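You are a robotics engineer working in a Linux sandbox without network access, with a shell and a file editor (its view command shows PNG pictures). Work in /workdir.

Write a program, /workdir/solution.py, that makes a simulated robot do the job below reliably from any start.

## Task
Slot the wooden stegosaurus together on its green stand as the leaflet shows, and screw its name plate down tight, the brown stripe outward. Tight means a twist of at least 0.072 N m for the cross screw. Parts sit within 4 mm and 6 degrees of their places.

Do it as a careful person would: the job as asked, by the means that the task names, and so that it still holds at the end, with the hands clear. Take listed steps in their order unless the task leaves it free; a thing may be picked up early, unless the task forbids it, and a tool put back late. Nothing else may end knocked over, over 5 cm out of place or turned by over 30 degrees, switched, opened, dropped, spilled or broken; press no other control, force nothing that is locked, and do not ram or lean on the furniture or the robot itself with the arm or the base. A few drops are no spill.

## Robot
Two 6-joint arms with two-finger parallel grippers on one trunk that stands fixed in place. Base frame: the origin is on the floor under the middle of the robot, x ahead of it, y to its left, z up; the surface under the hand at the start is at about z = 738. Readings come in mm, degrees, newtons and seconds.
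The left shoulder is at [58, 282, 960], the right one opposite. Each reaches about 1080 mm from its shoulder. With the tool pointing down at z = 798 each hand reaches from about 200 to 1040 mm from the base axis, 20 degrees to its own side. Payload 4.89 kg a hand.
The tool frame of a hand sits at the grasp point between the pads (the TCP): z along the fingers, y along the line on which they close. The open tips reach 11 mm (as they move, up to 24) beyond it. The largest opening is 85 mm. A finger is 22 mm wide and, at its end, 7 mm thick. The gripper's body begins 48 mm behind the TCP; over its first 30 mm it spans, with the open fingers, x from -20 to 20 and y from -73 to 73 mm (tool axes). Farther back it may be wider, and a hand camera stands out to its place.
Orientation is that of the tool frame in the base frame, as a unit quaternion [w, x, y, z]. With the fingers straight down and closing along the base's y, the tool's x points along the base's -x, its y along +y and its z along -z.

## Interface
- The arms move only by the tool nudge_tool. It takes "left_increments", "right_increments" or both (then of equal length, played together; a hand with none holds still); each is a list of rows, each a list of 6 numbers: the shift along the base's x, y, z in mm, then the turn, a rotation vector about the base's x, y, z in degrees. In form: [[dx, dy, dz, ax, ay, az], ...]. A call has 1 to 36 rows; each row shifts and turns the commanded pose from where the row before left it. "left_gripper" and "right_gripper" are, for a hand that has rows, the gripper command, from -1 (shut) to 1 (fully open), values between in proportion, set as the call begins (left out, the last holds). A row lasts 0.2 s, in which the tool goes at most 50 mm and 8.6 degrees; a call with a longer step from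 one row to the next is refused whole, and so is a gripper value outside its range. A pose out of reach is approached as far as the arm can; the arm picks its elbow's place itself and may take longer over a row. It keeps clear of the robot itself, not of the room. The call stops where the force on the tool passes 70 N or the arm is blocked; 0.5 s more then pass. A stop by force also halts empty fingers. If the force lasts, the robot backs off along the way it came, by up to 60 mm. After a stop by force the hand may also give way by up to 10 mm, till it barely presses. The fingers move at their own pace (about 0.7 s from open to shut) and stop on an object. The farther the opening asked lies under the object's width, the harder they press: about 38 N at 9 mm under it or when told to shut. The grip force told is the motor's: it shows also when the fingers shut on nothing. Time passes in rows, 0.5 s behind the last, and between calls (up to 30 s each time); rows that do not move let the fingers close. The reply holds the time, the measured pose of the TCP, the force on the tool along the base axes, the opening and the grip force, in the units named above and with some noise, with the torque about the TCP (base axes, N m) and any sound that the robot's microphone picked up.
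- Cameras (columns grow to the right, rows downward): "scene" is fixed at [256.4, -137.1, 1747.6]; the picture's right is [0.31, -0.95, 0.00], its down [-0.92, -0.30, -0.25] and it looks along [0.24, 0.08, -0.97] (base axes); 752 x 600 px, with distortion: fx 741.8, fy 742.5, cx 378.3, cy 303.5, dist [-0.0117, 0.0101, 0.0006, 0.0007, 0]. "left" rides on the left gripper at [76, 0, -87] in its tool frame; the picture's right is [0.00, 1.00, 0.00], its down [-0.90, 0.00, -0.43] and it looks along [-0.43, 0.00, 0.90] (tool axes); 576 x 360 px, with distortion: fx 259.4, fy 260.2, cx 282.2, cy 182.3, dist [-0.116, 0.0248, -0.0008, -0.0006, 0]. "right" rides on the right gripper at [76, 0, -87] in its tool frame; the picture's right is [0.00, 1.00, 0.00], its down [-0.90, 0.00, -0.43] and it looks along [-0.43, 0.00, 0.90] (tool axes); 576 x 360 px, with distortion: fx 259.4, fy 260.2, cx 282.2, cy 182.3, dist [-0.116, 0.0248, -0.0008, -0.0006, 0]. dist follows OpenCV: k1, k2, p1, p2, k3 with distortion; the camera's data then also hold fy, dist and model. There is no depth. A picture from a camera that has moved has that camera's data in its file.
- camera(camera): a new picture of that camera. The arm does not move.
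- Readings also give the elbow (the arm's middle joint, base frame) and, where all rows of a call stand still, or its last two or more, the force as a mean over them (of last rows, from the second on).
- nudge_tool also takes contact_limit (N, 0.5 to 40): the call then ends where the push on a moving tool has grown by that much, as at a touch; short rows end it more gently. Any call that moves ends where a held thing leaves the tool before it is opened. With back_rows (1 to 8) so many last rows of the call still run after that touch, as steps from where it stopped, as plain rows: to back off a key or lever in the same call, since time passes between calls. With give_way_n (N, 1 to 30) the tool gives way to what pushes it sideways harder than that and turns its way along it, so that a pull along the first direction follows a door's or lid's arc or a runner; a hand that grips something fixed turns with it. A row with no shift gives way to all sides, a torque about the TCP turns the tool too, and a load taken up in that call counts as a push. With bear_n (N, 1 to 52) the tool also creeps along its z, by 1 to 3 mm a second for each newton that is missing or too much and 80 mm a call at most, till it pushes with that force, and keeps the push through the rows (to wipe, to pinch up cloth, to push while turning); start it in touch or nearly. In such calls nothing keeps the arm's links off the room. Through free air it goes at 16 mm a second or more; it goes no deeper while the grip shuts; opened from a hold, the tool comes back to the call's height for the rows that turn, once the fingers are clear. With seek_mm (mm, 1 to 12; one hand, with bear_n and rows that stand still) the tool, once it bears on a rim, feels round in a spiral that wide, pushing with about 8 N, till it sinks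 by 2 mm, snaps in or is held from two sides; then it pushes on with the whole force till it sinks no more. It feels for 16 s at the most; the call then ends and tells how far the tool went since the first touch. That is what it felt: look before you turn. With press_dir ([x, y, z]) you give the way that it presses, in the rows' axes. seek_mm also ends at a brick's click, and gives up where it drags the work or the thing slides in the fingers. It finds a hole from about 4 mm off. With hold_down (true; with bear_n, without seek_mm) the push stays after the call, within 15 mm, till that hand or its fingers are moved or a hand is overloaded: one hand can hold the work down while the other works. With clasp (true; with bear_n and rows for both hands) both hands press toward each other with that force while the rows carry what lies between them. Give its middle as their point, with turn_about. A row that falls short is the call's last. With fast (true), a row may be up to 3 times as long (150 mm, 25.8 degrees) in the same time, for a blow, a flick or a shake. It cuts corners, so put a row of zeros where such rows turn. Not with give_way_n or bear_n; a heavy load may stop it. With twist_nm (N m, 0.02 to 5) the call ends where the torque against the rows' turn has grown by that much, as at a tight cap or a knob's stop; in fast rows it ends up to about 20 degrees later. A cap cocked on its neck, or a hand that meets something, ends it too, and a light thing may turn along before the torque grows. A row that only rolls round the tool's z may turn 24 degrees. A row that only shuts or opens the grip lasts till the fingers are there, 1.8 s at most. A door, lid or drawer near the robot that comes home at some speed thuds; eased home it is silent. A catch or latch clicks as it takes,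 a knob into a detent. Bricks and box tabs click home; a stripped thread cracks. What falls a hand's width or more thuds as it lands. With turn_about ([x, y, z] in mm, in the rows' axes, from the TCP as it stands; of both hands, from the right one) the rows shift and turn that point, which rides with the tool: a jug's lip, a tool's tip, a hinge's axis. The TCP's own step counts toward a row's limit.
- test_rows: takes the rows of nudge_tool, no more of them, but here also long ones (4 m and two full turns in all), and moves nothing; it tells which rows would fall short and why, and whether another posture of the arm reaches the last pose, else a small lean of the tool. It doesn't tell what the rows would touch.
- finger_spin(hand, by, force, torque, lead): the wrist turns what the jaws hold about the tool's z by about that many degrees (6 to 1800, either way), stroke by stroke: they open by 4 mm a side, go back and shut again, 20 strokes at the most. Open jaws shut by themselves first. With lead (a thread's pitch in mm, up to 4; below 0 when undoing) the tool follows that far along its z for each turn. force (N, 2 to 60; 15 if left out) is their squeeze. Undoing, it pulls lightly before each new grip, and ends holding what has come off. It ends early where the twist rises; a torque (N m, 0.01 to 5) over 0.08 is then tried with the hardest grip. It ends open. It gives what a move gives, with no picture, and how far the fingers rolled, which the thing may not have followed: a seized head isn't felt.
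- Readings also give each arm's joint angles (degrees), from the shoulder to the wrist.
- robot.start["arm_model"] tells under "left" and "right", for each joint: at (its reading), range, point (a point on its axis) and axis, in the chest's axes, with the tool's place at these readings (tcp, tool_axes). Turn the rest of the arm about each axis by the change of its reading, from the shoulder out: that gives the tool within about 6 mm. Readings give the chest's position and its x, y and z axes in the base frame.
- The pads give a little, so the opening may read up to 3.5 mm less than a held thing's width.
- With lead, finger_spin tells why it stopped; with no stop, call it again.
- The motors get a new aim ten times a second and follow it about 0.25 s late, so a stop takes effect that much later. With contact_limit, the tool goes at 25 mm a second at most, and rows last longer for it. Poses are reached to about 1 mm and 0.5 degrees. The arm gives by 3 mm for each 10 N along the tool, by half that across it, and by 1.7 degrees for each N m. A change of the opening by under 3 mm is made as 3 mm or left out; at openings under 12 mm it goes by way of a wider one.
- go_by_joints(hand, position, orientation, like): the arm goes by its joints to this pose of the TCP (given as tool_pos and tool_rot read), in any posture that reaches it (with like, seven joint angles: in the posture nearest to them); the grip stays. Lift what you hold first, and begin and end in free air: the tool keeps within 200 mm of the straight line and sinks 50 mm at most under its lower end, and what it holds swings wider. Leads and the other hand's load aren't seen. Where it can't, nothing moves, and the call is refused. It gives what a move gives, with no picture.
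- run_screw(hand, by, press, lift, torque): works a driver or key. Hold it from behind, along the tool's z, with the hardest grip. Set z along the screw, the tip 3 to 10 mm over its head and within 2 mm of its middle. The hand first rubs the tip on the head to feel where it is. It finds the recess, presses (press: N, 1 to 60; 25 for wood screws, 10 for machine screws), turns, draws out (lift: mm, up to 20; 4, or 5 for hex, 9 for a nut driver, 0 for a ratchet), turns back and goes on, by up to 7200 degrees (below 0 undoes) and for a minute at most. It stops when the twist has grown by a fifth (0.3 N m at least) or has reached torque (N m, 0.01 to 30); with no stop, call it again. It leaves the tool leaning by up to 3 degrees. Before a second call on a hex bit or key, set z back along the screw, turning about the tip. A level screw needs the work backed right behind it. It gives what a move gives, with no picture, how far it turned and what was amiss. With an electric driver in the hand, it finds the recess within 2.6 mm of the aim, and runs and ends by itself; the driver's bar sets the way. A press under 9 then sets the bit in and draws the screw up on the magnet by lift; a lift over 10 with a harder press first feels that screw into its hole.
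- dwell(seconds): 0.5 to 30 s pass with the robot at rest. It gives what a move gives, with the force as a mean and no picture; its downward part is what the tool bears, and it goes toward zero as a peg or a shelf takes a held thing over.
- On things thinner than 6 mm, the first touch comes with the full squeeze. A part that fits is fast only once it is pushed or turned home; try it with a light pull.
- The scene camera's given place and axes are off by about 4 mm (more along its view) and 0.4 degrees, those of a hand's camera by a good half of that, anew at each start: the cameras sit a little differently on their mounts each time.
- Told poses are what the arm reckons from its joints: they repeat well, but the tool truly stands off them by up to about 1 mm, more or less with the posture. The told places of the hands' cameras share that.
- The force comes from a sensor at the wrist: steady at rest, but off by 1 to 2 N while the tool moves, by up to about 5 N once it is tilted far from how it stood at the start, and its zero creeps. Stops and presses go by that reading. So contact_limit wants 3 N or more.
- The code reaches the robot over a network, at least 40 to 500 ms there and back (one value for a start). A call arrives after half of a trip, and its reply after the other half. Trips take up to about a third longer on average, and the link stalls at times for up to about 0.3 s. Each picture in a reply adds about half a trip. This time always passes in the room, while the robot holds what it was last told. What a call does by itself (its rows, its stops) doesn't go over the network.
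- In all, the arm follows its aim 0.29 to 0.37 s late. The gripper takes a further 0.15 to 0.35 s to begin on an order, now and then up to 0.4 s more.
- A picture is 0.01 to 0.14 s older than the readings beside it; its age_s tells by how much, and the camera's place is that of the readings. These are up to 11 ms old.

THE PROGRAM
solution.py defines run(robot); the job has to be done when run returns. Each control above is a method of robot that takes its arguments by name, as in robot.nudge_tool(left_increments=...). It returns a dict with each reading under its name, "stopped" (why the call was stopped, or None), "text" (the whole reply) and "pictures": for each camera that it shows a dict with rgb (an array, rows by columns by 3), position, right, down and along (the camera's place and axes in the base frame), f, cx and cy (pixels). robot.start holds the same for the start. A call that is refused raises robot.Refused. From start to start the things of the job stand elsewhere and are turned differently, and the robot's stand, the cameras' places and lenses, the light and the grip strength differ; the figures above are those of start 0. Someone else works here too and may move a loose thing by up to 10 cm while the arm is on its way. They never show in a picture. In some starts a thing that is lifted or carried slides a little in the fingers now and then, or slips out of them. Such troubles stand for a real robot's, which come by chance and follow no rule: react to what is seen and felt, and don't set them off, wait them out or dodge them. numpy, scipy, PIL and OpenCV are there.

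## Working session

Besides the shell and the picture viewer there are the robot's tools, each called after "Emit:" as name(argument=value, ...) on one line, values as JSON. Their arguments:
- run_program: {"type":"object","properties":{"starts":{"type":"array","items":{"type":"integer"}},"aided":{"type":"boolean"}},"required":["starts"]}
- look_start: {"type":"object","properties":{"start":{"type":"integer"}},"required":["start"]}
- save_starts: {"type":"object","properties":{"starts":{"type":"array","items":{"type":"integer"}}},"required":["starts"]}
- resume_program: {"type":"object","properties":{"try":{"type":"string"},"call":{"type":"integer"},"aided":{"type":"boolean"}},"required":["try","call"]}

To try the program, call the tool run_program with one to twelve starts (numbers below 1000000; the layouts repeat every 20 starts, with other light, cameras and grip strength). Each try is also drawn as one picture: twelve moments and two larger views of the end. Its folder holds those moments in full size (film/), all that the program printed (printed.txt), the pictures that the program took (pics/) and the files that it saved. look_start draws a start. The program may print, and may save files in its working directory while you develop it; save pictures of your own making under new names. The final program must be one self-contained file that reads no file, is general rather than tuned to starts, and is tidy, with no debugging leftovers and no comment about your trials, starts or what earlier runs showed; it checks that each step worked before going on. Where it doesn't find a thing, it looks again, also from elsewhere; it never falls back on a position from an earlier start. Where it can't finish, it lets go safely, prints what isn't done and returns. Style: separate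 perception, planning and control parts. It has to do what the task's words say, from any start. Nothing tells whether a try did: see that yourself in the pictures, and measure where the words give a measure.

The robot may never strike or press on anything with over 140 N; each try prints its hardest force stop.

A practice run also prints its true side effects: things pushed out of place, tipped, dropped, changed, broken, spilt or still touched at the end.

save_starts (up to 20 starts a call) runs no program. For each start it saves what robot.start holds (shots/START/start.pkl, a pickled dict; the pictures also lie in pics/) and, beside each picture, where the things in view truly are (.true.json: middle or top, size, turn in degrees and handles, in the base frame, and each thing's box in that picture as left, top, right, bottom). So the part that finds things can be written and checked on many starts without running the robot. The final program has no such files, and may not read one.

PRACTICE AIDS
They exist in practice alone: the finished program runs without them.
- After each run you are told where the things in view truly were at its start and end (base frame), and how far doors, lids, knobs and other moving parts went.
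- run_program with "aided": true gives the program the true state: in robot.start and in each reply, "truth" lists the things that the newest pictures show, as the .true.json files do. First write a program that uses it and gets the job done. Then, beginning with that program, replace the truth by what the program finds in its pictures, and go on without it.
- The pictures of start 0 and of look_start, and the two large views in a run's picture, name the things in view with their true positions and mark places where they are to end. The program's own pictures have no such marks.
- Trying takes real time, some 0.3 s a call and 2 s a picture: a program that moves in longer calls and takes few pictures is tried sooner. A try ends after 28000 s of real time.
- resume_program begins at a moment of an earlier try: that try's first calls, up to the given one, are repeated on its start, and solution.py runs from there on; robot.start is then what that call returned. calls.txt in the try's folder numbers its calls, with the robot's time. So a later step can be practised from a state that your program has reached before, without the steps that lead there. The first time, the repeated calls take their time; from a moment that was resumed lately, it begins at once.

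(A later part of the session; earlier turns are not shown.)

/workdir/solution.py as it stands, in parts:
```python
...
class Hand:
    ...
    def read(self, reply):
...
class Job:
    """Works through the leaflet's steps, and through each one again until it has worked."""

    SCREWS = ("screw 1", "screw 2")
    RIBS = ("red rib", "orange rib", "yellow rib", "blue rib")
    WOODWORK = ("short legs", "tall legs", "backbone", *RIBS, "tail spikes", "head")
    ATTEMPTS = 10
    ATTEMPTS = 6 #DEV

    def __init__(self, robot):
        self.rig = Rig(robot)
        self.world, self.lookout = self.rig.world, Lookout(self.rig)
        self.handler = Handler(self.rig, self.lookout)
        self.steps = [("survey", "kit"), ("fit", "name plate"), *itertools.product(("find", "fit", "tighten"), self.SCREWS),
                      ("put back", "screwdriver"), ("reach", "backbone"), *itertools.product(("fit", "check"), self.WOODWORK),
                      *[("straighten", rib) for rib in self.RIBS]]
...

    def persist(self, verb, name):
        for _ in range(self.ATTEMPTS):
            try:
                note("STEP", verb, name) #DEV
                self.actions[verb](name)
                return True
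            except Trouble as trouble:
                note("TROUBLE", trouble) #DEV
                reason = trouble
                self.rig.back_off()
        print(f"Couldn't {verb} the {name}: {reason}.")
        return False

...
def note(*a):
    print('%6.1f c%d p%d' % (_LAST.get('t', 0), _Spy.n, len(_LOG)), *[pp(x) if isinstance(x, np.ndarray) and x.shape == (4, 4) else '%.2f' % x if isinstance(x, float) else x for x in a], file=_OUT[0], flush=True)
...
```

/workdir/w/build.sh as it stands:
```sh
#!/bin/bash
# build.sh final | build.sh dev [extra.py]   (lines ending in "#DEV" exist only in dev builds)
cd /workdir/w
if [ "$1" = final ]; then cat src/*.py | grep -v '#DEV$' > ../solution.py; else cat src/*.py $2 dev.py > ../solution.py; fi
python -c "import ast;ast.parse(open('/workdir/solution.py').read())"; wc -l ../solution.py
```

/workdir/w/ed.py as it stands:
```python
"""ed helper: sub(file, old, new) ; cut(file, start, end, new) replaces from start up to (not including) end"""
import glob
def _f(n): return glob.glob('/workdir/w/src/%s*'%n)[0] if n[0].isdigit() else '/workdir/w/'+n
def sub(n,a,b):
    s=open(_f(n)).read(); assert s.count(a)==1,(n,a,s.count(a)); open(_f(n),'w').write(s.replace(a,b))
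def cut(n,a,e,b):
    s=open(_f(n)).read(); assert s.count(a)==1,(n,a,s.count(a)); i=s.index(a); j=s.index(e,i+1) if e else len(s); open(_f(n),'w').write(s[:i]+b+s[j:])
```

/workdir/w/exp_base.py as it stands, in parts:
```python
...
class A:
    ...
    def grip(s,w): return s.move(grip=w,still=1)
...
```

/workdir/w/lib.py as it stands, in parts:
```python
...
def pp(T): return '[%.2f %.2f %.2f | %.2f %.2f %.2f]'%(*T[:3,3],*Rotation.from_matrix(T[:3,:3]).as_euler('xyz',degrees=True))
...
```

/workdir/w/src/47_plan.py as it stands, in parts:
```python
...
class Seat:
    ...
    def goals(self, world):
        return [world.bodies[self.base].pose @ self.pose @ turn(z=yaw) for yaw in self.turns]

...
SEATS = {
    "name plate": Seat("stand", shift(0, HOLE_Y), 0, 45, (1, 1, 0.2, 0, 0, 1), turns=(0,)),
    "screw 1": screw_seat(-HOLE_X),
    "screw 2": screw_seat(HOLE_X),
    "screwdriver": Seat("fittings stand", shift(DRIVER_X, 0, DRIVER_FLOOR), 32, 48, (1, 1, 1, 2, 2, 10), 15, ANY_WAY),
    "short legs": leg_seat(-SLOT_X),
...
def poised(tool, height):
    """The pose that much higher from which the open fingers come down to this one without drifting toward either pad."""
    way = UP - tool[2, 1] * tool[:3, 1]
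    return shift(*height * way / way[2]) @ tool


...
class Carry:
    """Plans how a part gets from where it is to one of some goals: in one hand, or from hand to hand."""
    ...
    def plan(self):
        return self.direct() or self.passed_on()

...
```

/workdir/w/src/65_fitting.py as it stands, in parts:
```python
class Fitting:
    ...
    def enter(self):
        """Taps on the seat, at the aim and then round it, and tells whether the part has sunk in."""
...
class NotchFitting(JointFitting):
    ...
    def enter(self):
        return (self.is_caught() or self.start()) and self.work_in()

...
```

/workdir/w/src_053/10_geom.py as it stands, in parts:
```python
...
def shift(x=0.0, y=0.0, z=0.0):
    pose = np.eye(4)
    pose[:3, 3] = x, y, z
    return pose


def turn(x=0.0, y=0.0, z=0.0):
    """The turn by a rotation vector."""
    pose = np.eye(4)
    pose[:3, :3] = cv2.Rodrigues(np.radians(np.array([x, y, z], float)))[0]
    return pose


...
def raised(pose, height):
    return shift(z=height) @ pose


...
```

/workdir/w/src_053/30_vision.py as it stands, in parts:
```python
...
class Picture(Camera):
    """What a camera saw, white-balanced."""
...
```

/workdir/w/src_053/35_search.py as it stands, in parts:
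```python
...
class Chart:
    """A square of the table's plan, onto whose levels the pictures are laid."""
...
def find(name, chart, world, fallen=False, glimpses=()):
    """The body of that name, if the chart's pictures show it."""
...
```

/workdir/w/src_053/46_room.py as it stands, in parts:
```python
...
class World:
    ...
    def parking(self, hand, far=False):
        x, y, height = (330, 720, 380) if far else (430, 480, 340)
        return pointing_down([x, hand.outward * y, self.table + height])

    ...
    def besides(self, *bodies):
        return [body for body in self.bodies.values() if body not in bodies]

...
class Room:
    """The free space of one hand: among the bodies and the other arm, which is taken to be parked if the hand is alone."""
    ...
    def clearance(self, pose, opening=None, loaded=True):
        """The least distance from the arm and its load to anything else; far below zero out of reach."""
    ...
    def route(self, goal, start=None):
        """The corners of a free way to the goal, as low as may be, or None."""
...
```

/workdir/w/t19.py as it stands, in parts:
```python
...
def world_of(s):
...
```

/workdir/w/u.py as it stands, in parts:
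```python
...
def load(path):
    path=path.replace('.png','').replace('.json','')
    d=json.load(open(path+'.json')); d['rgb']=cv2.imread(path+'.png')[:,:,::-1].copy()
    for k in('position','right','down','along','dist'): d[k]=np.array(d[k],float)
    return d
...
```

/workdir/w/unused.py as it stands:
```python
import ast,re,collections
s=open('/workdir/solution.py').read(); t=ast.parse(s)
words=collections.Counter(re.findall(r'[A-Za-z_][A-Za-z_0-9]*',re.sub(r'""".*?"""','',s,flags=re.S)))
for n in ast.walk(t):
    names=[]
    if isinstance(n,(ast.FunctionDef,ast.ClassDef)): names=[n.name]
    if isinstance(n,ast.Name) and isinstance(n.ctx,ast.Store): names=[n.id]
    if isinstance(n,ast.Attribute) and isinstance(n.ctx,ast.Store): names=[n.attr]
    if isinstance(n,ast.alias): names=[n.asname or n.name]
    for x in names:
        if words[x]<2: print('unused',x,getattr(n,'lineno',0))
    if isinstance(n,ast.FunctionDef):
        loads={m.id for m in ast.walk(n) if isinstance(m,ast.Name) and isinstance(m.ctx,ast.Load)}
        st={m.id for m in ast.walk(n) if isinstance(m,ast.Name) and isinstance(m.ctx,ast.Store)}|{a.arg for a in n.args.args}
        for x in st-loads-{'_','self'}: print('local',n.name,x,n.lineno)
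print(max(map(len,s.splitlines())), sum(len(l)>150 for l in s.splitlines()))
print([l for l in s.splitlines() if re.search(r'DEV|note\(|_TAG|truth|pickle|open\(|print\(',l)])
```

```bash
cd /workdir/runs; grep -l Traceback 0{39,4?,5?}_*/out.txt; cd ../w; cp -r src src_057; cat src/00_head.py src/10_geom.py src/45_chain.py; grep -n "#" src/*.py | grep -v "#DEV" | cut -c1-170
```

```text
055_start70/out.txt
"""Builds the wooden stegosaurus on its stand and screws its name plate down.

Parts of this file, in order: geometry, shapes, perception, planning, control, the job.
Lengths are in mm, angles in degrees and poses are 4 x 4 matrices in the base frame.
"""
import contextlib
import copy
import dataclasses
import functools
import itertools

import cv2
import numpy as np
from scipy import ndimage
from scipy.spatial.distance import cdist
from scipy.spatial.transform import Rotation


# ======================================================================================
# Geometry
# ======================================================================================

UP = np.array([0.0, 0.0, 1.0])


def shift(x=0.0, y=0.0, z=0.0):
    pose = np.eye(4)
    pose[:3, 3] = x, y, z
    return pose


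def turn(x=0.0, y=0.0, z=0.0):
    """The turn by a rotation vector."""
    pose = np.eye(4)
    pose[:3, :3] = cv2.Rodrigues(np.radians(np.array([x, y, z], float)))[0]
    return pose


def about(point, motion):
    """A motion carried out about a point instead of about the origin."""
    return shift(*point) @ motion @ shift(*np.negative(point))


def inverse(pose):
    result = np.eye(4)
    result[:3, :3] = pose[:3, :3].T
    result[:3, 3] = -pose[:3, :3].T @ pose[:3, 3]
    return result


def apply(pose, points):
    return np.asarray(points, float) @ pose[:3, :3].T + pose[:3, 3]


def norm(vectors):
    return np.linalg.norm(vectors, axis=-1)


def unit(vectors):
    vectors = np.asarray(vectors, float)
    return vectors / np.maximum(norm(vectors), 1e-9)[..., None]


def frame(origin, z, y):
    """The pose at origin with this z axis and a y axis as near to y as may be."""
    pose = shift(*origin)
    z = unit(z)
    x = unit(np.cross(y, z))
    pose[:3, :3] = np.c_[x, np.cross(z, x), z]
    return pose


def heading(degrees):
    return np.array([np.cos(np.radians(degrees)), np.sin(np.radians(degrees)), 0.0])


def spiral(spacing, count):
    """Places in a level plane, spread evenly from the origin outward."""
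    return np.array([spacing * np.sqrt(i) * heading(137.5 * i) for i in range(count)])


def bearing(vector):
    return float(np.degrees(np.arctan2(vector[1], vector[0])))


def angle_between(a, b):
    return float(np.degrees(np.arccos(np.clip(unit(a) @ unit(b), -1, 1))))


def rotation_between(start, end):
    """The rotation vector, in base axes, that turns one pose into the other."""
    return Rotation.from_matrix(end[:3, :3] @ start[:3, :3].T).as_rotvec(degrees=True)


def gap(a, b):
    """The distance and the angle between two poses."""
    return float(norm(a[:3, 3] - b[:3, 3])), float(norm(rotation_between(a, b)))


def is_near(a, b, distance, angle):
    return bool(np.all(np.less(gap(a, b), (distance, angle))))


def blend(start, end, share):
    pose = turn(*rotation_between(start, end) * share) @ start
    pose[:3, 3] = start[:3, 3] + share * (end[:3, 3] - start[:3, 3])
    return pose


def raised(pose, height):
    return shift(z=height) @ pose


def pointing_down(position, yaw=0.0, pitch=0.0):
    """A tool pose; yaw is the way its camera faces, and pitch leans the fingers that way."""
    return shift(*position) @ turn(z=yaw) @ turn(y=180 - pitch)



# ======================================================================================
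# Planning: reach, free space, viewpoints and grips
# ======================================================================================
class Chain:
    """The joints of one arm, kept in the posture that it starts in."""

    def __init__(self, model, chest):
        self.used = [i for i, axis in enumerate(model["axis"]) if norm(axis) > 0.5]
        self.rest = np.array(model["at"], float)[self.used]
        self.limits = np.array(model["range"], float)[self.used] + [5, -5]
        self.limits[2, 1], self.limits[4] = 157, (25, 150)
        self.points = apply(chest, np.array(model["point"])[self.used])
        self.axes = unit(np.array(model["axis"])[self.used]) @ chest[:3, :3].T
        self.rest_tool = chest @ frame(model["tcp"], model["tool_axes"][2], model["tool_axes"][1])

    def forward(self, joints):
        """The tool's pose, and a point on and the direction of each joint's axis."""
        motion, points, axes = np.eye(4), [], []
        for point, axis, angle in zip(self.points, self.axes, joints - self.rest):
            points.append(apply(motion, point))
            axes.append(motion[:3, :3] @ axis)
            step = turn(*axis * angle)
            step[:3, 3] = point - step[:3, :3] @ point
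            motion = motion @ step
        return motion @ self.rest_tool, np.array(points), np.array(axes)

    def solve(self, pose, strict=True):
        """Joint angles for a tool pose, or None where the arm can't take it."""
        joints = self.rest.copy()
        for _ in range(40):
            tool, points, axes = self.forward(joints)
            miss = np.r_[(pose[:3, 3] - tool[:3, 3]) / 300, np.cross(tool[:3, 2], pose[:3, 2])]
            if norm(miss) < 1e-4:
                break
            swing = axes[:5] - np.outer(axes[:5] @ tool[:3, 2], tool[:3, 2])
            slope = np.c_[np.cross(axes[:5], tool[:3, 3] - points[:5]) / 300, swing].T
            step = np.linalg.solve(slope.T @ slope + 1e-4 * np.eye(5), slope.T @ miss)
            joints[:5] += np.degrees(step) * min(1.0, 0.5 / np.abs(step).max())
        roll = np.arctan2(np.cross(tool[:3, 0], pose[:3, 0]) @ axes[5], tool[:3, 0] @ pose[:3, 0])
        joints[5] = (joints[5] + np.degrees(roll) + 180) % 360 - 180
        within = np.all(joints >= self.limits[:, 0]) and np.all(joints <= self.limits[:, 1])
        return joints if not strict or (within and norm(miss) < 1e-3) else None

    def way(self, start, end, step, swing):
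        """Poses on the straight line from start to end, rolling the way round that the wrist can."""
        distance, angle = gap(start, end)
        first, last = self.solve(start, False), self.solve(end, False)
        if angle < 25 and abs(first[5] - last[5]) < 120:
            count = int(max(1, np.ceil(distance / step), np.ceil(angle / swing)))
            return [blend(start, end, (i + 1) / count) for i in range(count)]
        errors = [inverse(self.forward(joints)[0]) @ pose for joints, pose in ((first, start), (last, end))]
        count = int(max(np.ceil(distance / step), np.ceil(angle / swing), 1))
        while True:
            poses = []
            for share in np.linspace(0, 1, count + 1):
                pose = self.forward(first + share * (last - first))[0] @ blend(*errors, share)
                pose[:3, 3] = start[:3, 3] + share * (end[:3, 3] - start[:3, 3])
                poses.append(pose)
            widest = max(gap(a, b)[1] for a, b in zip(poses, poses[1:]))
            if widest <= swing:
                return poses[1:]
            count = int(np.ceil(count * widest / swing))

src/10_geom.py:2:# ======================================================================================
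src/10_geom.py:3:# Geometry
src/10_geom.py:4:# ======================================================================================
src/20_shapes.py:2:# ======================================================================================
src/20_shapes.py:3:# Shapes: what the kit's parts, their holders and the hands look like
src/20_shapes.py:4:# ======================================================================================
src/20_shapes.py:6:# In a white-balanced picture: least and most hue, least and most saturation, least brightness.
src/30_vision.py:2:# ======================================================================================
src/30_vision.py:3:# Perception: pictures, and fitting shapes to them
src/30_vision.py:4:# ======================================================================================
src/35_search.py:3:# ======================================================================================
src/35_search.py:4:# Perception: finding things
src/35_search.py:5:# ======================================================================================
src/35_search.py:7:# Evidence from which a thing is taken to be where it was fitted, no other place is tried, and no wider fit.
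src/45_chain.py:3:# ======================================================================================
src/45_chain.py:4:# Planning: reach, free space, viewpoints and grips
src/45_chain.py:5:# ======================================================================================
src/47_plan.py:203:# What is held down while a part is forced, if not the stand. A push on the overhanging ones levers the backbone up.
src/50_control.py:3:# ======================================================================================
src/50_control.py:4:# Control: moving the arms
src/50_control.py:5:# ======================================================================================
src/60_job.py:3:# ======================================================================================
src/60_job.py:4:# Control: handling the parts
src/60_job.py:5:# ======================================================================================
src/70_run.py:3:# ======================================================================================
src/70_run.py:4:# The job
src/70_run.py:5:# ======================================================================================
```

```bash
cd /workdir/w; cat src/55_lookout.py
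```

```text
class Lookout:
    """Takes the cameras about, and keeps the world up to date with what they see."""

    STOCK = ("leaflet", "backbone", "backbone rest", "orange rib", "yellow rib", "red rib", "blue rib", "tail spikes",
             *RACKS, "tall legs", "short legs", "screwdriver", "fittings stand", "name plate", "head")
    OVERVIEW = [(180, 80, 440), (180, 70, 450), (180, 55, 450)]

    def __init__(self, rig):
        self.rig, self.world = rig, rig.world
        self.screw_places, self.examined = [], []

    def survey(self):
        """Calibrates both cameras on the stand and finds the things around it."""
        pictures = []
        for arm in self.rig.arms:
            arm.move(Room(self.world, arm).above(arm.pose, max(self.world.table + 340, arm.pose[2, 3])), opening=FULL_OPENING)
        for arm in self.rig.arms:
            self.rig.park(self.world.other(arm))
            pictures += self._calibrate(arm) + self._sweep(arm)
        chart = Chart(pictures, self.middle, 480)
        for name in self.STOCK:
            body = find(name, chart, self.world)
            if body:
                self.world.enter(body)
        for body in self.world.besides():
            self.world.enter(body)
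        self.world.fence_off()
        self.screw_places = self._screw_places(pictures, self.middle, 430, thorough=False)

    def _screw_places(self, pictures, middle, span, thorough=True):
        """Where screws may lie: on the table or, in a thorough search, on the things that stand on it."""
        bodies = [body for body in self.world.besides() if not body.lost]
        on_table = glints(pictures, middle, min(span, 430), bodies, thorough)
        on_tops = [place for body in bodies if thorough and body.name in ("stand", *HOLDERS.values())
                   for place in blots(pictures, body, bodies)[:2] if norm(place - middle) < span]
        places = [place for place in on_table[:2] + on_tops + on_table[2:]
                  if np.all(np.abs(apply(inverse(self.world.bench), place)[:2]) < (330, 430))]
        return sorted(places, key=lambda place: (sum(norm(place - other) < 15 for other in self.examined), norm(place - middle) > 45))

    @property
    def middle(self):
        return np.r_[self.world.bodies["stand"].middle[:2], self.world.table + LYING_HEIGHT]

    def _stand_places(self, arm):
        level = self.world.table + STAND_HEIGHT
        if "stand" in self.world.bodies:
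            yield self.world.bodies["stand"].pose[:3, 3]
        yield from green_patches([Picture(data) for data in self.rig.robot.start["pictures"].values()], level)[:3]
        for y in (0, 300, -300):
            yield from green_patches(self.rig.look(arm, [650, y, level], self.OVERVIEW), level)[:2]

    def _calibrate(self, arm):
        for place in self._stand_places(arm):
            _TAG[0] = "cal" #DEV
            pictures = self.rig.look(arm, place, self.OVERVIEW)
            stand = pictures and find_stand(pictures[0], place, self.world.table)
            if not stand:
                continue
            for yaw, elevation in ((-160, 88), (-90, 65), (0, 65), (45, 88), (90, 65)):
                stations = [(arm.outward * yaw + 180, elevation, 250), (180, 80, 250), (180, 65, 250)]
                pictures += self.rig.look(arm, stand.pose[:3, 3], stations, yaws=[arm.outward * yaw], subject=self.world.bodies.get("stand"))
            if calibrate(stand, pictures, 6) is None:
                continue
            stand.pose[2, 3] = self._touch(arm, stand.pose[:3, 3])
            correction = calibrate(stand, pictures, 0)
            if correction is not None:
                arm.correction, arm.offset = correction, finger_offset(arm, pictures)
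                note("fingers", arm.offset) #DEV
                self.world.table = self.world.enter(stand).pose[2, 3] - STAND_HEIGHT
                return pictures
        raise Trouble("the stand wasn't found")

    def _touch(self, arm, place):
        """The height at which the shut fingers meet a top at about this place, if they get there."""
        contact = pointing_down(place + finger_reach(0) * UP, arm.outward * 90)
        way = [Room(self.world, arm).above(contact, contact[2, 3] + height) for height in (120, 25)]
        if gap(way[1], contact)[0] > 45 or arm.chain.solve(way[1]) is None:
            return place[2]
        self.rig.travel(arm, way[0], opening=0)
        arm.move(way[1])
        touched = arm.feel(raised(way[1], -20)) or arm.feel(raised(way[1], -31), 1.0)
        height = arm.pose[2, 3] - finger_reach(0)
        note("touch", height, place[2], touched, arm.force) #DEV
        arm.move(way[1], way[0])
        arm.set_fingers(FULL_OPENING)
        return height if touched and abs(height - place[2]) < 5 else place[2]

    def _sweep(self, arm, swing=0):
        """Pictures of the arm's half of the table."""
        _TAG[0] = "sweep" #DEV
        ahead = bearing(self.world.bodies["stand"].pose[:3, 0]) % 180 - 90
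        yaw, pictures = ahead + arm.outward * swing, []
        for forward, sideways, elevation in ((-100, 90, 80), (-70, 290, 70), (110, 290, 65), (140, 90, 65)):
            place = self.middle + forward * heading(ahead) + arm.outward * sideways * heading(ahead + 90)
            stations = [(yaw + 180, elevation, 300), (yaw + 180, 88, 300), (180, 60, 330)]
            pictures += self.rig.look(arm, place + 30 * UP, stations, yaws=[yaw, yaw + 30, yaw - 30], share=0)
        return pictures

    def close_ups(self, points, distance, share=0.7):
        """Pictures of the points from several sides, by the nearer hand if it gets there."""
        _TAG[0] = "close" #DEV
        points = np.atleast_2d(points)
        for arm in sorted(self.rig.free_arms(), key=lambda arm: -arm.outward * points[0, 1]):
            self.rig.make_room(arm, points[0])
            pictures = []
            for azimuth in (180, 60, -60):
                stations = [(azimuth + swing, elevation, distance * scale) for scale in (1, 1.4)
                            for elevation in (65, 80, 50) for swing in (0, 35, -35)]
                pictures += self.rig.look(arm, points, stations, share=share)
            if pictures:
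                return pictures
        return []

    def _searches(self, place):
        """Ever wider sets of pictures, each with the middle and the span of what it covers."""
        if place is not None:
            place = np.r_[place[:2], self.middle[2]]
            yield self.close_ups(place + 60 * UP, 230), place, 220
        for swing in (0, -70, 70):
            pictures = []
            for arm in self.rig.free_arms():
                self.rig.park(self.world.other(arm))
                pictures += self.rig.look(arm, self.middle + 130 * UP, [(180 + swing, 80, 300)], share=0) + self._sweep(arm, swing)
            yield pictures, self.middle, 480

    def locate(self, name):
        """The body of that name, which is searched for unless its place is known."""
        known = self.world.bodies.get(name)
        if known and not known.lost:
            return known
        searches = self._searches(known.middle if known else None)
        body = self._search_screw(name, searches) if shape_of(name) is SHAPES["screw"] else self._search_part(name, searches)
        if not body:
            raise Trouble(f"the {name} wasn't found")
        return self.world.enter(body)

    def _find_again(self, name, chart, glimpses=()):
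        """Finds a thing, and takes one that is alike at both ends not to have been turned round."""
        body, known = find(name, chart, self.world, name in SEATS, glimpses), self.world.bodies.get(name)
        if body and known and name in ("stand", *RACKS) and gap(body.pose, known.pose)[1] > 90:
            body.pose = body.pose @ turn(z=180)
        return body

    def _spot(self, name, pictures, middle, span, glimpses=()):
        """Finds a thing in the pictures, after what it sat in and after the stand, if that isn't in its place."""
        known, stand, chart = self.world.bodies.get(name), self.world.bodies["stand"], Chart(pictures, middle, span)
        views = [picture for picture in pictures if picture.shows(stand.cloud[::10]).mean() > 0.4]
        bearers = {known.root} if known and known.base else set()
        if views and known is not stand and evidence(stand, views, self.world.besides()) < SURE:
            bearers.add(stand)
        for found in filter(None, [self._find_again(bearer.name, chart) for bearer in bearers]):
            self.world.enter(found)
        note_truth(name) #DEV
        return self._find_again(name, chart, glimpses)

    def _search_part(self, name, searches):
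        """A thing counts as found once it is there at a closer look, too."""
        for pictures, middle, span in searches:
            body = pictures and self._spot(name, pictures, middle, span)
            if body:
                closer = self.close_ups(body.cloud[::len(body.cloud) // 30], max(200.0, 1.5 * body.shape.radius), share=0.5)
                body = self._spot(name, closer + best_pictures(body, pictures, [], 2), body.middle, 220, [body.pose])
            if body:
                return body
        return None

    def _search_screw(self, name, searches):
        known, plate, home = self.world.bodies.get(name), self.world.bodies.get("name plate"), SEATS[name].goals(self.world)[0]
        if known and plate and gap(known.pose, home)[0] < 30 and is_filled(name, plate, self.inspect([plate])) and not plate.lost:
            return Body(name, known.shape, home)
        fresh = (place for pictures, middle, span in searches if pictures
                 for place in self._screw_places(pictures, middle, span)[:5])
        noted = (self.screw_places.pop(0) for _ in range(len(self.screw_places) * (not known)))
        for place in itertools.chain(noted, fresh):
            screw = find_screw(name, place, self.close_ups(place + circle(16, sides=6) @ np.eye(3)[:2], 150), self.world.besides(known))
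            note_truth("cross") #DEV
            if screw:
                return screw
            self.examined.append(place)
        if known and plate and not plate.lost and plate.root.name == "stand":
            self.rig.brush(plate, np.sign(SEATS[name].pose[0, 3]))
        return None

    def inspect(self, parts):
        """Fits parts that sit on the stand anew, and gives the pictures; those that aren't there count as lost."""
        stand = self.locate("stand")
        points = np.vstack([part.cloud[::10] for part in parts])
        pictures = self.close_ups(points, max(200.0, 0.75 * norm(np.ptp(points, axis=0))), share=0.25)
        if not pictures:
            return []
        fit_root(stand, pictures, [], self.world)
        if evidence(stand, pictures, self.world.besides()) < LIKELY:
            raise Missing(stand)
        for part in parts:
            fit_play(part, pictures, self.world)
            part.lost = evidence(part, pictures, self.world.besides()) < LIKELY
            note("inspected", part.name, evidence(part, pictures, self.world.besides()), inverse(SEATS[part.name].nearest(self.world, part)) @ part.pose) #DEV
        return pictures
```

```bash
cd /workdir/w; python - <<'E'
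from ed import *
sub('45','''# ======================================================================================
class Chain:''','''# ======================================================================================

class Chain:''')
sub('70','''    ATTEMPTS = 10
''','''    ATTEMPTS = 12
''')
sub('70','''    def persist(self, verb, name):
''','''    def persist(self, verb, name):
        """Repeats a step till it works, and tells whether it did. A fit with too little to go by raises a ValueError."""
''')
sub('70','''            except Trouble as trouble:
                note("TROUBLE", trouble) #DEV''','''            except (Trouble, ValueError) as trouble:
                note("TROUBLE", trouble, "" if isinstance(trouble, Trouble) else traceback.format_exc()) #DEV''')
E
./build.sh final; python unused.py; python - <<'E'
import re
s=open('/workdir/solution.py').read()
print('triple blanks',len(re.findall(r'\n\n\n\n',s)), 'trailing',len(re.findall(r' +\n',s)))
print(re.findall(r'(?i).{0,40}\b(?:trial|earlier run|start \d|layout|debug|todo|hack)\b.{0,40}',s))
E
cp -r src src_058; cp ../solution.py final_058.py
```

```text
3301 ../solution.py
local sight watching 3081
150 0
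['        print("Not done: " + ", ".join(map(" ".join, self.steps)) if self.steps else "All done.")', '        print(f"Couldn\'t {verb} the {name}: {reason}.")']
triple blanks 2 trailing 0
['            trial = random_turns(number, 130 * step / sha', '            trial_scores = scores_of(*trial)', 'tter], places[better], scores[better] = trial[0][better], trial[1][better], trial_sco', '    load.pose = max(trials, key=lambda trial: trial[0])[1]', 'world.move(root, max(trials, key=lambda trial: trial[0])[1])', 'world.move(part, max(trials, key=lambda trial: trial[0])[1])']
```

Emit:
run_program(starts=[125,126,127,128,129,130])

```text
start 125: the program ran to its end; ended at 1553 s after 554 calls; force stops 0; side effects: none; picture: runs/058_start125/film.png
truly, at the start (base frame, mm): dinosaur stand middle [734.0, -125.0, 755.0], turned -70.0 degrees; short leg frame middle [924.0, -342.0, 793.0], turned 0.0 degrees; tall leg frame middle [819.0, 176.0, 802.0], turned 17.0 degrees; red rib middle [731.0, 149.0, 790.0], turned 17.0 degrees; orange rib middle [878.0, -343.0, 800.0], turned 0.0 degrees; yellow rib middle [775.0, 163.0, 796.0], turned 17.0 degrees; blue rib middle [687.0, 136.0, 783.0], turned 17.0 degrees; tail spike piece middle [832.0, -343.0, 775.0], turned 0.0 degrees; dinosaur backbone middle [871.0, -109.0, 799.0], turned -80.0 degrees; dinosaur head middle [807.0, 75.0, 759.0], turned 82.0 degrees; name plate middle [595.0, -55.0, 769.0], turned -86.0 degrees; cross screw middle [733.0, 35.0, 751.0], turned 103.0 degrees; cross screw middle [553.0, 10.0, 751.0], turned -123.0 degrees; stubby screwdriver middle [608.0, -259.0, 799.0], turned 90.0 degrees; white two-by-three brick middle [601.0, 342.0, 759.0], turned -78.0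 degrees; red round brick middle [689.0, 322.0, 759.0], turned 101.0 degrees
truly, at the end (base frame, mm): dinosaur stand middle [732.0, -132.0, 755.0], turned -70.0 degrees; short leg frame middle [727.0, -66.0, 793.0], turned 110.0 degrees; tall leg frame middle [772.0, -185.0, 802.0], turned 110.0 degrees; red rib middle [739.0, -95.0, 853.0], turned -70.0 degrees; orange rib middle [750.0, -125.0, 860.0], turned 111.0 degrees; yellow rib middle [761.0, -155.0, 861.0], turned -70.0 degrees; blue rib middle [783.0, -215.0, 845.0], turned -69.0 degrees; tail spike piece middle [794.0, -248.0, 841.0], turned 111.0 degrees; dinosaur backbone middle [754.0, -138.0, 835.0], turned -70.0 degrees; dinosaur head middle [701.0, 6.0, 836.0], turned -70.0 degrees; name plate middle [692.0, -148.0, 765.0], turned -70.0 degrees; cross screw middle [678.0, -111.0, 763.0], turned 11.0 degrees; cross screw middle [705.0, -183.0, 763.0], turned 3.0 degrees; pink two-by-three brick middle [519.0, 400.0, 759.0], turned -77.0 degrees; yellow two-by-three building plate middle [584.0, 419.0, 753.0], turned -76.0 degrees; white two-by-three brick middle [601.0, 342.0, 759.0], turned -78.0 degrees
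All done.

start 126: the program ran to its end; ended at 1355 s after 449 calls; force stops 0; side effects: none; picture: runs/058_start126/film.png
truly, at the start (base frame, mm): dinosaur stand middle [439.0, -73.0, 741.0], turned -86.0 degrees; short leg frame middle [509.0, -323.0, 779.0], turned 6.0 degrees; tall leg frame middle [550.0, 232.0, 787.0], turned 12.0 degrees; red rib middle [461.0, 212.0, 776.0], turned 12.0 degrees; orange rib middle [463.0, -327.0, 786.0], turned 6.0 degrees; yellow rib middle [506.0, 222.0, 781.0], turned 12.0 degrees; blue rib middle [416.0, 202.0, 769.0], turned 12.0 degrees; tail spike piece middle [417.0, -332.0, 761.0], turned 6.0 degrees; dinosaur backbone middle [560.0, -40.0, 785.0], turned -90.0 degrees; dinosaur head middle [408.0, 76.0, 744.0], turned -47.0 degrees; name plate middle [308.0, -11.0, 755.0], turned -92.0 degrees; cross screw middle [467.0, -234.0, 736.0], turned 23.0 degrees; cross screw middle [536.0, -257.0, 736.0], turned 137.0 degrees; stegosaurus leaflet middle [737.0, -47.0, 866.0], turned -90.0 degrees; red round brick middle [510.0, 402.0, 745.0], turned 90.0 degrees; slotted stand middle [483.0, 217.0, 740.0], turned -78.0 degrees
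truly, at the end (base frame, mm): dinosaur stand middle [429.0, -83.0, 741.0], turned -86.0 degrees; short leg frame middle [444.0, -18.0, 779.0], turned 94.0 degrees; tall leg frame middle [452.0, -145.0, 788.0], turned 94.0 degrees; red rib middle [445.0, -49.0, 839.0], turned -86.0 degrees; orange rib middle [410.0, -237.0, 735.0], turned -106.0 degrees; blue rib middle [416.0, 202.0, 769.0], turned 12.0 degrees; tail spike piece middle [417.0, -332.0, 761.0], turned 6.0 degrees; dinosaur backbone middle [449.0, -95.0, 821.0], turned -86.0 degrees; dinosaur head middle [408.0, 76.0, 744.0], turned -47.0 degrees; name plate middle [387.0, -86.0, 751.0], turned -86.0 degrees; cross screw middle [384.0, -48.0, 749.0], turned -92.0 degrees; cross screw middle [389.0, -124.0, 749.0], turned 0.0 degrees; corrugated card middle [450.0, -539.0, 747.0], turned -88.0 degrees; daisy blotter middle [540.0, -536.0, 746.0], turned -88.0 degrees; drying rest middle [540.0, -536.0, 739.0], turned -88.0 degrees; slotted stand middle [463.0, -327.0, 740.0], turned -84.0 degrees
Couldn't fit the orange rib: the right arm has no free way.
Not done: fit orange rib, fit yellow rib, fit blue rib, fit tail spikes, fit head, check short legs, check tall legs, check backbone, check red rib, check orange rib, check yellow rib, check blue rib, check tail spikes, check head, straighten red rib, straighten orange rib, straighten yellow rib, straighten blue rib

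start 127: the program ran to its end; ended at 1849 s after 608 calls; force stops 0; side effects: none; picture: runs/058_start127/film.png
truly, at the start (base frame, mm): dinosaur stand middle [526.0, -180.0, 742.0], turned -102.0 degrees; short leg frame middle [555.0, -441.0, 780.0], turned -44.0 degrees; tall leg frame middle [610.0, -1.0, 788.0], turned -19.0 degrees; red rib middle [523.0, 29.0, 777.0], turned -19.0 degrees; orange rib middle [522.0, -410.0, 787.0], turned -44.0 degrees; yellow rib middle [567.0, 14.0, 782.0], turned -19.0 degrees; blue rib middle [480.0, 44.0, 770.0], turned -19.0 degrees; tail spike piece middle [489.0, -378.0, 762.0], turned -44.0 degrees; dinosaur backbone middle [650.0, -254.0, 786.0], turned -103.0 degrees; dinosaur head middle [443.0, 127.0, 745.0], turned -175.0 degrees; name plate middle [386.0, -144.0, 756.0], turned -106.0 degrees; cross screw middle [375.0, -464.0, 738.0], turned -158.0 degrees; cross screw middle [349.0, -42.0, 737.0], turned -153.0 degrees; red round brick middle [610.0, 227.0, 746.0], turned 83.0 degrees; purple two-by-two brick middle [613.0, 289.0, 746.0], turned -93.0 degrees; stegosaurus leaflet middle [834.0, -351.0, 867.0], turned -88.0 degrees
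truly, at the end (base frame, mm): dinosaur stand middle [515.0, -187.0, 742.0], turned -102.0 degrees; short leg frame middle [547.0, -128.0, 780.0], turned -102.0 degrees; tall leg frame middle [520.0, -253.0, 788.0], turned -102.0 degrees; red rib middle [541.0, -160.0, 840.0], turned -102.0 degrees; orange rib middle [534.0, -191.0, 847.0], turned -102.0 degrees; yellow rib middle [527.0, -222.0, 848.0], turned -102.0 degrees; blue rib middle [513.0, -285.0, 832.0], turned -102.0 degrees; tail spike piece middle [506.0, -318.0, 828.0], turned -102.0 degrees; dinosaur backbone middle [531.0, -204.0, 822.0], turned -102.0 degrees; dinosaur head middle [563.0, -55.0, 823.0], turned -102.0 degrees; name plate middle [473.0, -178.0, 752.0], turned -102.0 degrees; cross screw middle [465.0, -215.0, 750.0], turned -70.0 degrees; cross screw middle [481.0, -141.0, 750.0], turned -61.0 degrees; stubby screwdriver middle [330.0, -341.0, 786.0], turned 79.0 degrees; slotted stand middle [522.0, -410.0, 741.0], turned -135.0 degrees; pink two-by-three brick middle [473.0, 354.0, 746.0], turned -95.0 degrees
All done.

start 128: the program ran to its end; ended at 1889 s after 684 calls; force stops 0; side effects: none; picture: runs/058_start128/film.png
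truly, at the start (base frame, mm): dinosaur stand middle [693.0, -99.0, 748.0], turned 59.0 degrees; short leg frame middle [611.0, -370.0, 786.0], turned -48.0 degrees; tall leg frame middle [799.0, 31.0, 795.0], turned -56.0 degrees; red rib middle [748.0, 107.0, 783.0], turned -56.0 degrees; orange rib middle [580.0, -335.0, 793.0], turned -48.0 degrees; yellow rib middle [774.0, 69.0, 789.0], turned -56.0 degrees; blue rib middle [723.0, 146.0, 776.0], turned -56.0 degrees; tail spike piece middle [550.0, -301.0, 768.0], turned -48.0 degrees; dinosaur backbone middle [766.0, -251.0, 792.0], turned -130.0 degrees; dinosaur head middle [926.0, -43.0, 752.0], turned 67.0 degrees; name plate middle [579.0, -26.0, 762.0], turned -122.0 degrees; cross screw middle [639.0, -233.0, 744.0], turned -167.0 degrees; cross screw middle [637.0, 115.0, 744.0], turned -98.0 degrees; stubby screwdriver middle [471.0, -198.0, 793.0], turned 54.0 degrees; slotted stand middle [580.0, -335.0, 747.0], turned -138.0 degrees; fittings stand middle [528.0, -107.0, 758.0], turned -122.0 degrees
truly, at the end (base frame, mm): dinosaur stand middle [688.0, -103.0, 748.0], turned 55.0 degrees; short leg frame middle [635.0, -145.0, 786.0], turned -125.0 degrees; tall leg frame middle [709.0, -40.0, 795.0], turned -126.0 degrees; red rib middle [654.0, -119.0, 846.0], turned -125.0 degrees; orange rib middle [673.0, -93.0, 853.0], turned -126.0 degrees; yellow rib middle [691.0, -67.0, 854.0], turned -125.0 degrees; blue rib middle [728.0, -14.0, 839.0], turned -125.0 degrees; tail spike piece middle [747.0, 14.0, 835.0], turned -126.0 degrees; dinosaur backbone middle [680.0, -81.0, 828.0], turned 55.0 degrees; dinosaur head middle [592.0, -207.0, 829.0], turned 55.0 degrees; name plate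 middle [723.0, -128.0, 758.0], turned 55.0 degrees; cross screw middle [745.0, -97.0, 756.0], turned -83.0 degrees; cross screw middle [701.0, -159.0, 756.0], turned 97.0 degrees; corrugated card middle [398.0, -533.0, 754.0], turned -121.0 degrees; daisy blotter middle [475.0, -579.0, 754.0], turned -121.0 degrees; drying rest middle [475.0, -579.0, 746.0], turned -121.0 degrees
All done.

start 129: the program ran to its end; ended at 1788 s after 623 calls; force stops 0; side effects: none; picture: runs/058_start129/film.png
truly, at the start (base frame, mm): dinosaur stand middle [879.0, -117.0, 742.0], turned -97.0 degrees; short leg frame middle [912.0, -369.0, 780.0], turned -23.0 degrees; tall leg frame middle [931.0, 127.0, 788.0], turned 0.0 degrees; red rib middle [839.0, 126.0, 777.0], turned 0.0 degrees; orange rib middle [870.0, -351.0, 787.0], turned -23.0 degrees; yellow rib middle [885.0, 126.0, 782.0], turned 0.0 degrees; blue rib middle [793.0, 126.0, 770.0], turned 0.0 degrees; tail spike piece middle [828.0, -333.0, 762.0], turned -23.0 degrees; dinosaur backbone middle [1012.0, -105.0, 786.0], turned -91.0 degrees; dinosaur head middle [721.0, 4.0, 745.0], turned -158.0 degrees; name plate middle [773.0, -132.0, 756.0], turned -96.0 degrees; cross screw middle [681.0, -318.0, 737.0], turned 107.0 degrees; cross screw middle [884.0, 17.0, 737.0], turned 11.0 degrees; stubby screwdriver middle [750.0, -335.0, 786.0], turned 80.0 degrees; fittings stand middle [762.0, -228.0, 752.0], turned -96.0 degrees; slotted stand middle [862.0, 126.0, 741.0], turned -90.0 degrees
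truly, at the end (base frame, mm): dinosaur stand middle [871.0, -120.0, 742.0], turned -94.0 degrees; short leg frame middle [895.0, -57.0, 780.0], turned -94.0 degrees; tall leg frame middle [885.0, -185.0, 788.0], turned 86.0 degrees; red rib middle [893.0, -88.0, 840.0], turned -93.0 degrees; orange rib middle [891.0, -120.0, 847.0], turned -94.0 degrees; yellow rib middle [888.0, -152.0, 847.0], turned -92.0 degrees; blue rib middle [883.0, -216.0, 832.0], turned -94.0 degrees; tail spike piece middle [881.0, -250.0, 828.0], turned -94.0 degrees; dinosaur backbone middle [889.0, -134.0, 822.0], turned -94.0 degrees; dinosaur head middle [901.0, 19.0, 823.0], turned -94.0 degrees; name plate middle [829.0, -117.0, 752.0], turned -94.0 degrees; cross screw middle [825.0, -155.0, 750.0], turned -23.0 degrees; cross screw middle [831.0, -79.0, 750.0], turned -9.0 degrees; stubby screwdriver middle [750.0, -335.0, 786.0], turned 91.0 degrees
All done.

start 130: the program ran to its end; ended at 2324 s after 882 calls; force stops 0; side effects: none; picture: runs/058_start130/film.png
truly, at the start (base frame, mm): dinosaur stand middle [696.0, -62.0, 746.0], turned 90.0 degrees; short leg frame middle [655.0, -352.0, 784.0], turned -30.0 degrees; tall leg frame middle [775.0, 162.0, 792.0], turned 2.0 degrees; red rib middle [683.0, 158.0, 781.0], turned 2.0 degrees; orange rib middle [615.0, -329.0, 791.0], turned -30.0 degrees; yellow rib middle [729.0, 160.0, 786.0], turned 2.0 degrees; blue rib middle [637.0, 156.0, 774.0], turned 2.0 degrees; tail spike piece middle [575.0, -307.0, 766.0], turned -30.0 degrees; dinosaur backbone middle [833.0, -30.0, 790.0], turned -84.0 degrees; dinosaur head middle [664.0, 247.0, 749.0], turned 77.0 degrees; name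 plate middle [580.0, -7.0, 760.0], turned -99.0 degrees; cross screw middle [595.0, 89.0, 741.0], turned 165.0 degrees; cross screw middle [771.0, -280.0, 741.0], turned 152.0 degrees; stubby screwdriver middle [546.0, -208.0, 790.0], turned 77.0 degrees; fittings stand middle [564.0, -102.0, 756.0], turned -99.0 degrees; white two-by-three brick middle [661.0, 410.0, 749.0], turned -89.0 degrees
truly, at the end (base frame, mm): dinosaur stand middle [689.0, -57.0, 746.0], turned 90.0 degrees; short leg frame middle [669.0, -121.0, 784.0], turned -90.0 degrees; tall leg frame middle [670.0, 7.0, 792.0], turned 90.0 degrees; red rib middle [669.0, -89.0, 844.0], turned -90.0 degrees; orange rib middle [670.0, -57.0, 851.0], turned 90.0 degrees; yellow rib middle [670.0, -25.0, 851.0], turned 89.0 degrees; blue rib middle [670.0, 39.0, 836.0], turned 90.0 degrees; tail spike piece middle [670.0, 73.0, 832.0], turned 90.0 degrees; dinosaur backbone middle [670.0, -44.0, 826.0], turned 90.0 degrees; dinosaur head middle [669.0, -197.0, 827.0], turned 90.0 degrees; name plate middle [731.0, -57.0, 756.0], turned 90.0 degrees; cross screw middle [731.0, -95.0, 754.0], turned -13.0 degrees; cross screw middle [732.0, -19.0, 754.0], turned -31.0 degrees; pink two-by-three brick middle [592.0, 482.0, 749.0], turned -88.0 degrees; stubby screwdriver middle [546.0, -207.0, 790.0], turned 89.0 degrees; yellow two-by-three building plate middle [659.0, 489.0, 743.0], turned -87.0 degrees
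All done.
```

```bash
cd /workdir/runs/058_start126; ls; ls pics | grep png | tail -n 22 | tr '\n' ' '; tail -n 62 calls.txt | awk '{printf "%s %s %s; ", $1,$2,substr($4,1,3)}'; cd /workdir/w; python - <<'E'
import cv2,glob,numpy as np
f=sorted(glob.glob('/workdir/runs/058_start126/pics/*.png'))[-12:]
im=[cv2.putText(cv2.resize(cv2.imread(x),(384,240)),x.split('/')[-1],(3,14),0,.5,(0,255,255),1) for x in f]
cv2.imwrite('a.png',np.vstack([np.hstack(im[i:i+3]) for i in range(0,12,3)]))
E
```

```text
calls.txt
film
film.png
pics
printed.txt
solution.py
403_left.png 404_right.png 407_left.png 408_right.png 412_left.png 413_right.png 417_left.png 418_right.png 423_right.png 432_left.png 433_right.png 435_right.png 436_left.png 447_right.png 448_left.png 450_right.png 461_right.png 463_right.png 465_right.png 467_right.png 469_right.png 471_right.png 388 1176.3 cam; 389 1181.6 nud; 390 1181.7 cam; 391 1181.8 cam; 392 1183.5 dwe; 393 1185.0 nud; 394 1186.9 nud; 395 1188.6 nud; 396 1190.3 nud; 397 1192.2 nud; 398 1198.3 nud; 399 1201.2 nud; 400 1202.9 nud; 401 1204.8 nud; 402 1204.9 cam; 403 1205.0 cam; 404 1209.1 nud; 405 1209.1 cam; 406 1210.7 nud; 407 1213.6 nud; 408 1215.1 nud; 409 1216.8 nud; 410 1218.3 nud; 411 1220.5 nud; 412 1223.0 nud; 413 1226.4 nud; 414 1229.0 nud; 415 1229.1 cam; 416 1232.9 nud; 417 1233.0 cam; 418 1235.0 nud; 419 1235.0 cam; 420 1238.7 nud; 421 1238.7 cam; 422 1241.8 nud; 423 1241.9 cam; 424 1245.4 nud; 425 1245.5 cam; 426 1250.5 nud; 427 1255.3 nud; 428 1258.1 nud; 429 1261.8 nud; 430 1266.8 nud; 431 1270.8 nud; 432 1276.0 nud; 433 1280.0 nud; 434 1285.4 nud; 435 1289.5 nud; 436 1294.9 nud; 437 1298.9 nud; 438 1304.4 nud; 439 1308.0 nud; 440 1313.4 nud; 441 1317.2 nud; 442 1322.5 nud; 443 1326.4 nud; 444 1331.8 nud; 445 1335.7 nud; 446 1340.7 nud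; 447 1344.5 nud; 448 1349.8 nud; 449 1354.6 nud; 
```

View /workdir/w/a.png

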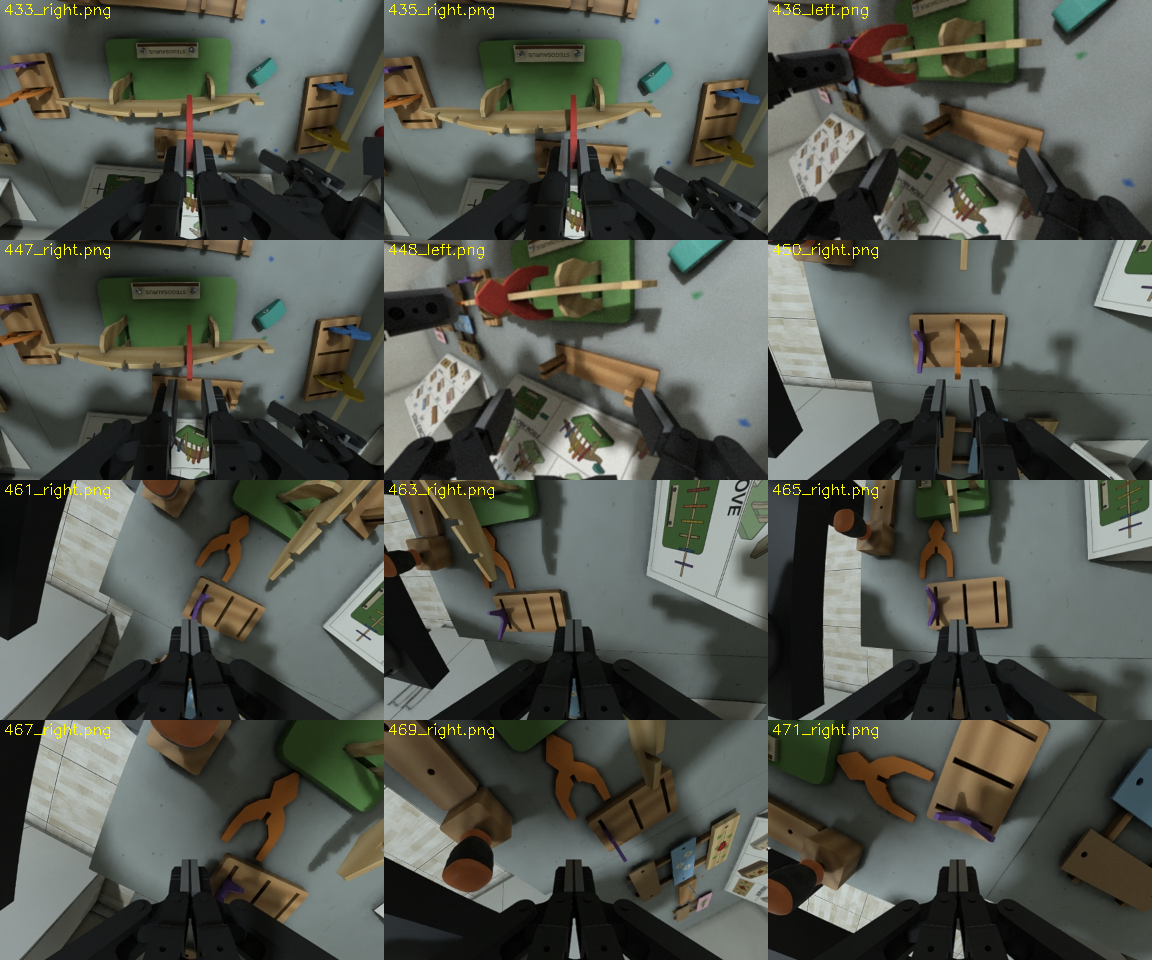

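```bash
cd /workdir/w; cat ../runs/058_start126/pics/467_right.json | cut -c1-600; grep -n "def mkpic" -A6 lib.py; cat > t67.py <<'E'
from t19 import *
def pic(run,n):
    f=glob.glob('/workdir/runs/%s/pics/%03d_*.png'%(run,n))[0]; d=json.load(open(f[:-3]+'json')); d['rgb']=cv2.imread(f)[...,::-1].copy(); return Picture(d)
def setup():
    w,T=world_of(6); dz=733-w.table; w.table=733
    for b in w.besides(): b.pose=raised(b.pose,dz)
    w.bodies['stand'].pose=shift(429,-83,749)@turn(z=-86)
    for n in ('name plate','screw 1','screw 2','short legs','tall legs','backbone','red rib'):
        p=w.bodies[n];p.pose=SEATS[n].goals(w)[0];p.base=w.bodies[SEATS[n].base]
    P=[pic('058_start126',n) for n in (467,469,471)]
    for n in ('screwdriver','fittings stand','orange rib'):
        b=find(n,Chart(P,np.array([410,-237,736.]),260),w,n=='orange rib'); print(n,b and pp(b.pose)); b and w.enter(b)
    return w
if __name__=='__main__':
    w=setup(); print(list(w.bodies)); p=w.bodies['orange rib']; s=SEATS[p.name]
    for h in w.hands: h.pose=w.parking(h)
    pl=Carry(w,p,s.goals(w),s.rise).plan(); print([(x.hand.side,pp(x.grip.tool),x.grip.width) for x in pl or []])
    a,g=pl[0].hand,pl[0].grip; a.opening=g.opening; goal=poised(p.pose@g.tool,40); r=Room(w,a); print(pp(goal),r.clearance(goal),r.route(goal) is not None)
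    print([round(r.clearance(raised(goal,z)),1) for z in range(0,300,10)])
E
export OMP_NUM_THREADS=1 OPENBLAS_NUM_THREADS=1; timeout 500 python t67.py 2>&1 | grep -v -i gimbal | tail -12
```

```text
{"position": [325.4, -240.9, 917.2], "right": [0.8581, 0.5109, -0.0515], "down": [0.4903, -0.7856, 0.3774], "along": [0.1524, -0.3491, -0.9246], "f": 259.4, "cx": 282.2, "cy": 182.3, "fy": 260.2, "dist": [-0.116, 0.0248, -0.0008, -0.0006, 0], "model": "radial", "age_s": 0.038}
5:def mkpic(l,corr=None):
6-    sc=[];corr=corr or l.get('corr')
7-    for h in('left','right'):
8-        T=tool(l,h);B=hand_blocks(float(np.clip(round(l['st'][h+'_width']),0,85)))
9-        if h==l['h']:B=B[:-3]
10-        sc+=[(b.moved(T),(.4 if i<2 else 2) if h==l['h'] else (.8 if i<2 else 2.5)) for i,b in enumerate(B)]
11-    p=Picture(l['pic'],corr[l['h']] if corr else np.eye(4),sc);p.h=l['h'];return p
  w=setup(); print(list(w.bodies)); p=w.bodies['orange rib']; s=SEATS[p.name]
screwdriver [303.12 -221.07 735.70 | 0.00 0.00 100.35]
fittings stand [304.03 -110.07 732.85 | 0.00 0.00 -91.67]
orange rib [411.40 -287.52 736.46 | -91.35 90.00 0.00]
['stand', 'short legs', 'tall legs', 'red rib', 'orange rib', 'yellow rib', 'blue rib', 'tail spikes', 'backbone', 'head', 'name plate', 'screw 1', 'screw 2', 'backbone rest', 'long rack', 'leaflet', 'screwdriver', 'fittings stand']
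[('right', '[-17.72 0.00 4.00 | 180.00 -90.00 0.00]', np.float64(58.0)), ('left', '[0.00 0.00 101.42 | 180.00 0.00 90.00]', 5.0)]
[411.31 -283.52 794.19 | 180.00 0.00 91.35] 20.511624226667262 True
[20.5, 24.0, 28.0, 28.0, 28.0, 28.0, 28.0, 28.0, 28.0, 28.0, 28.0, 28.0, 28.0, 28.0, 28.0, 28.0, 28.0, 28.0, 28.0, 28.0, 28.0, 28.0, 28.0, 28.0, 28.0, 28.0, 28.0, 28.0, 28.0, 28.0]
```

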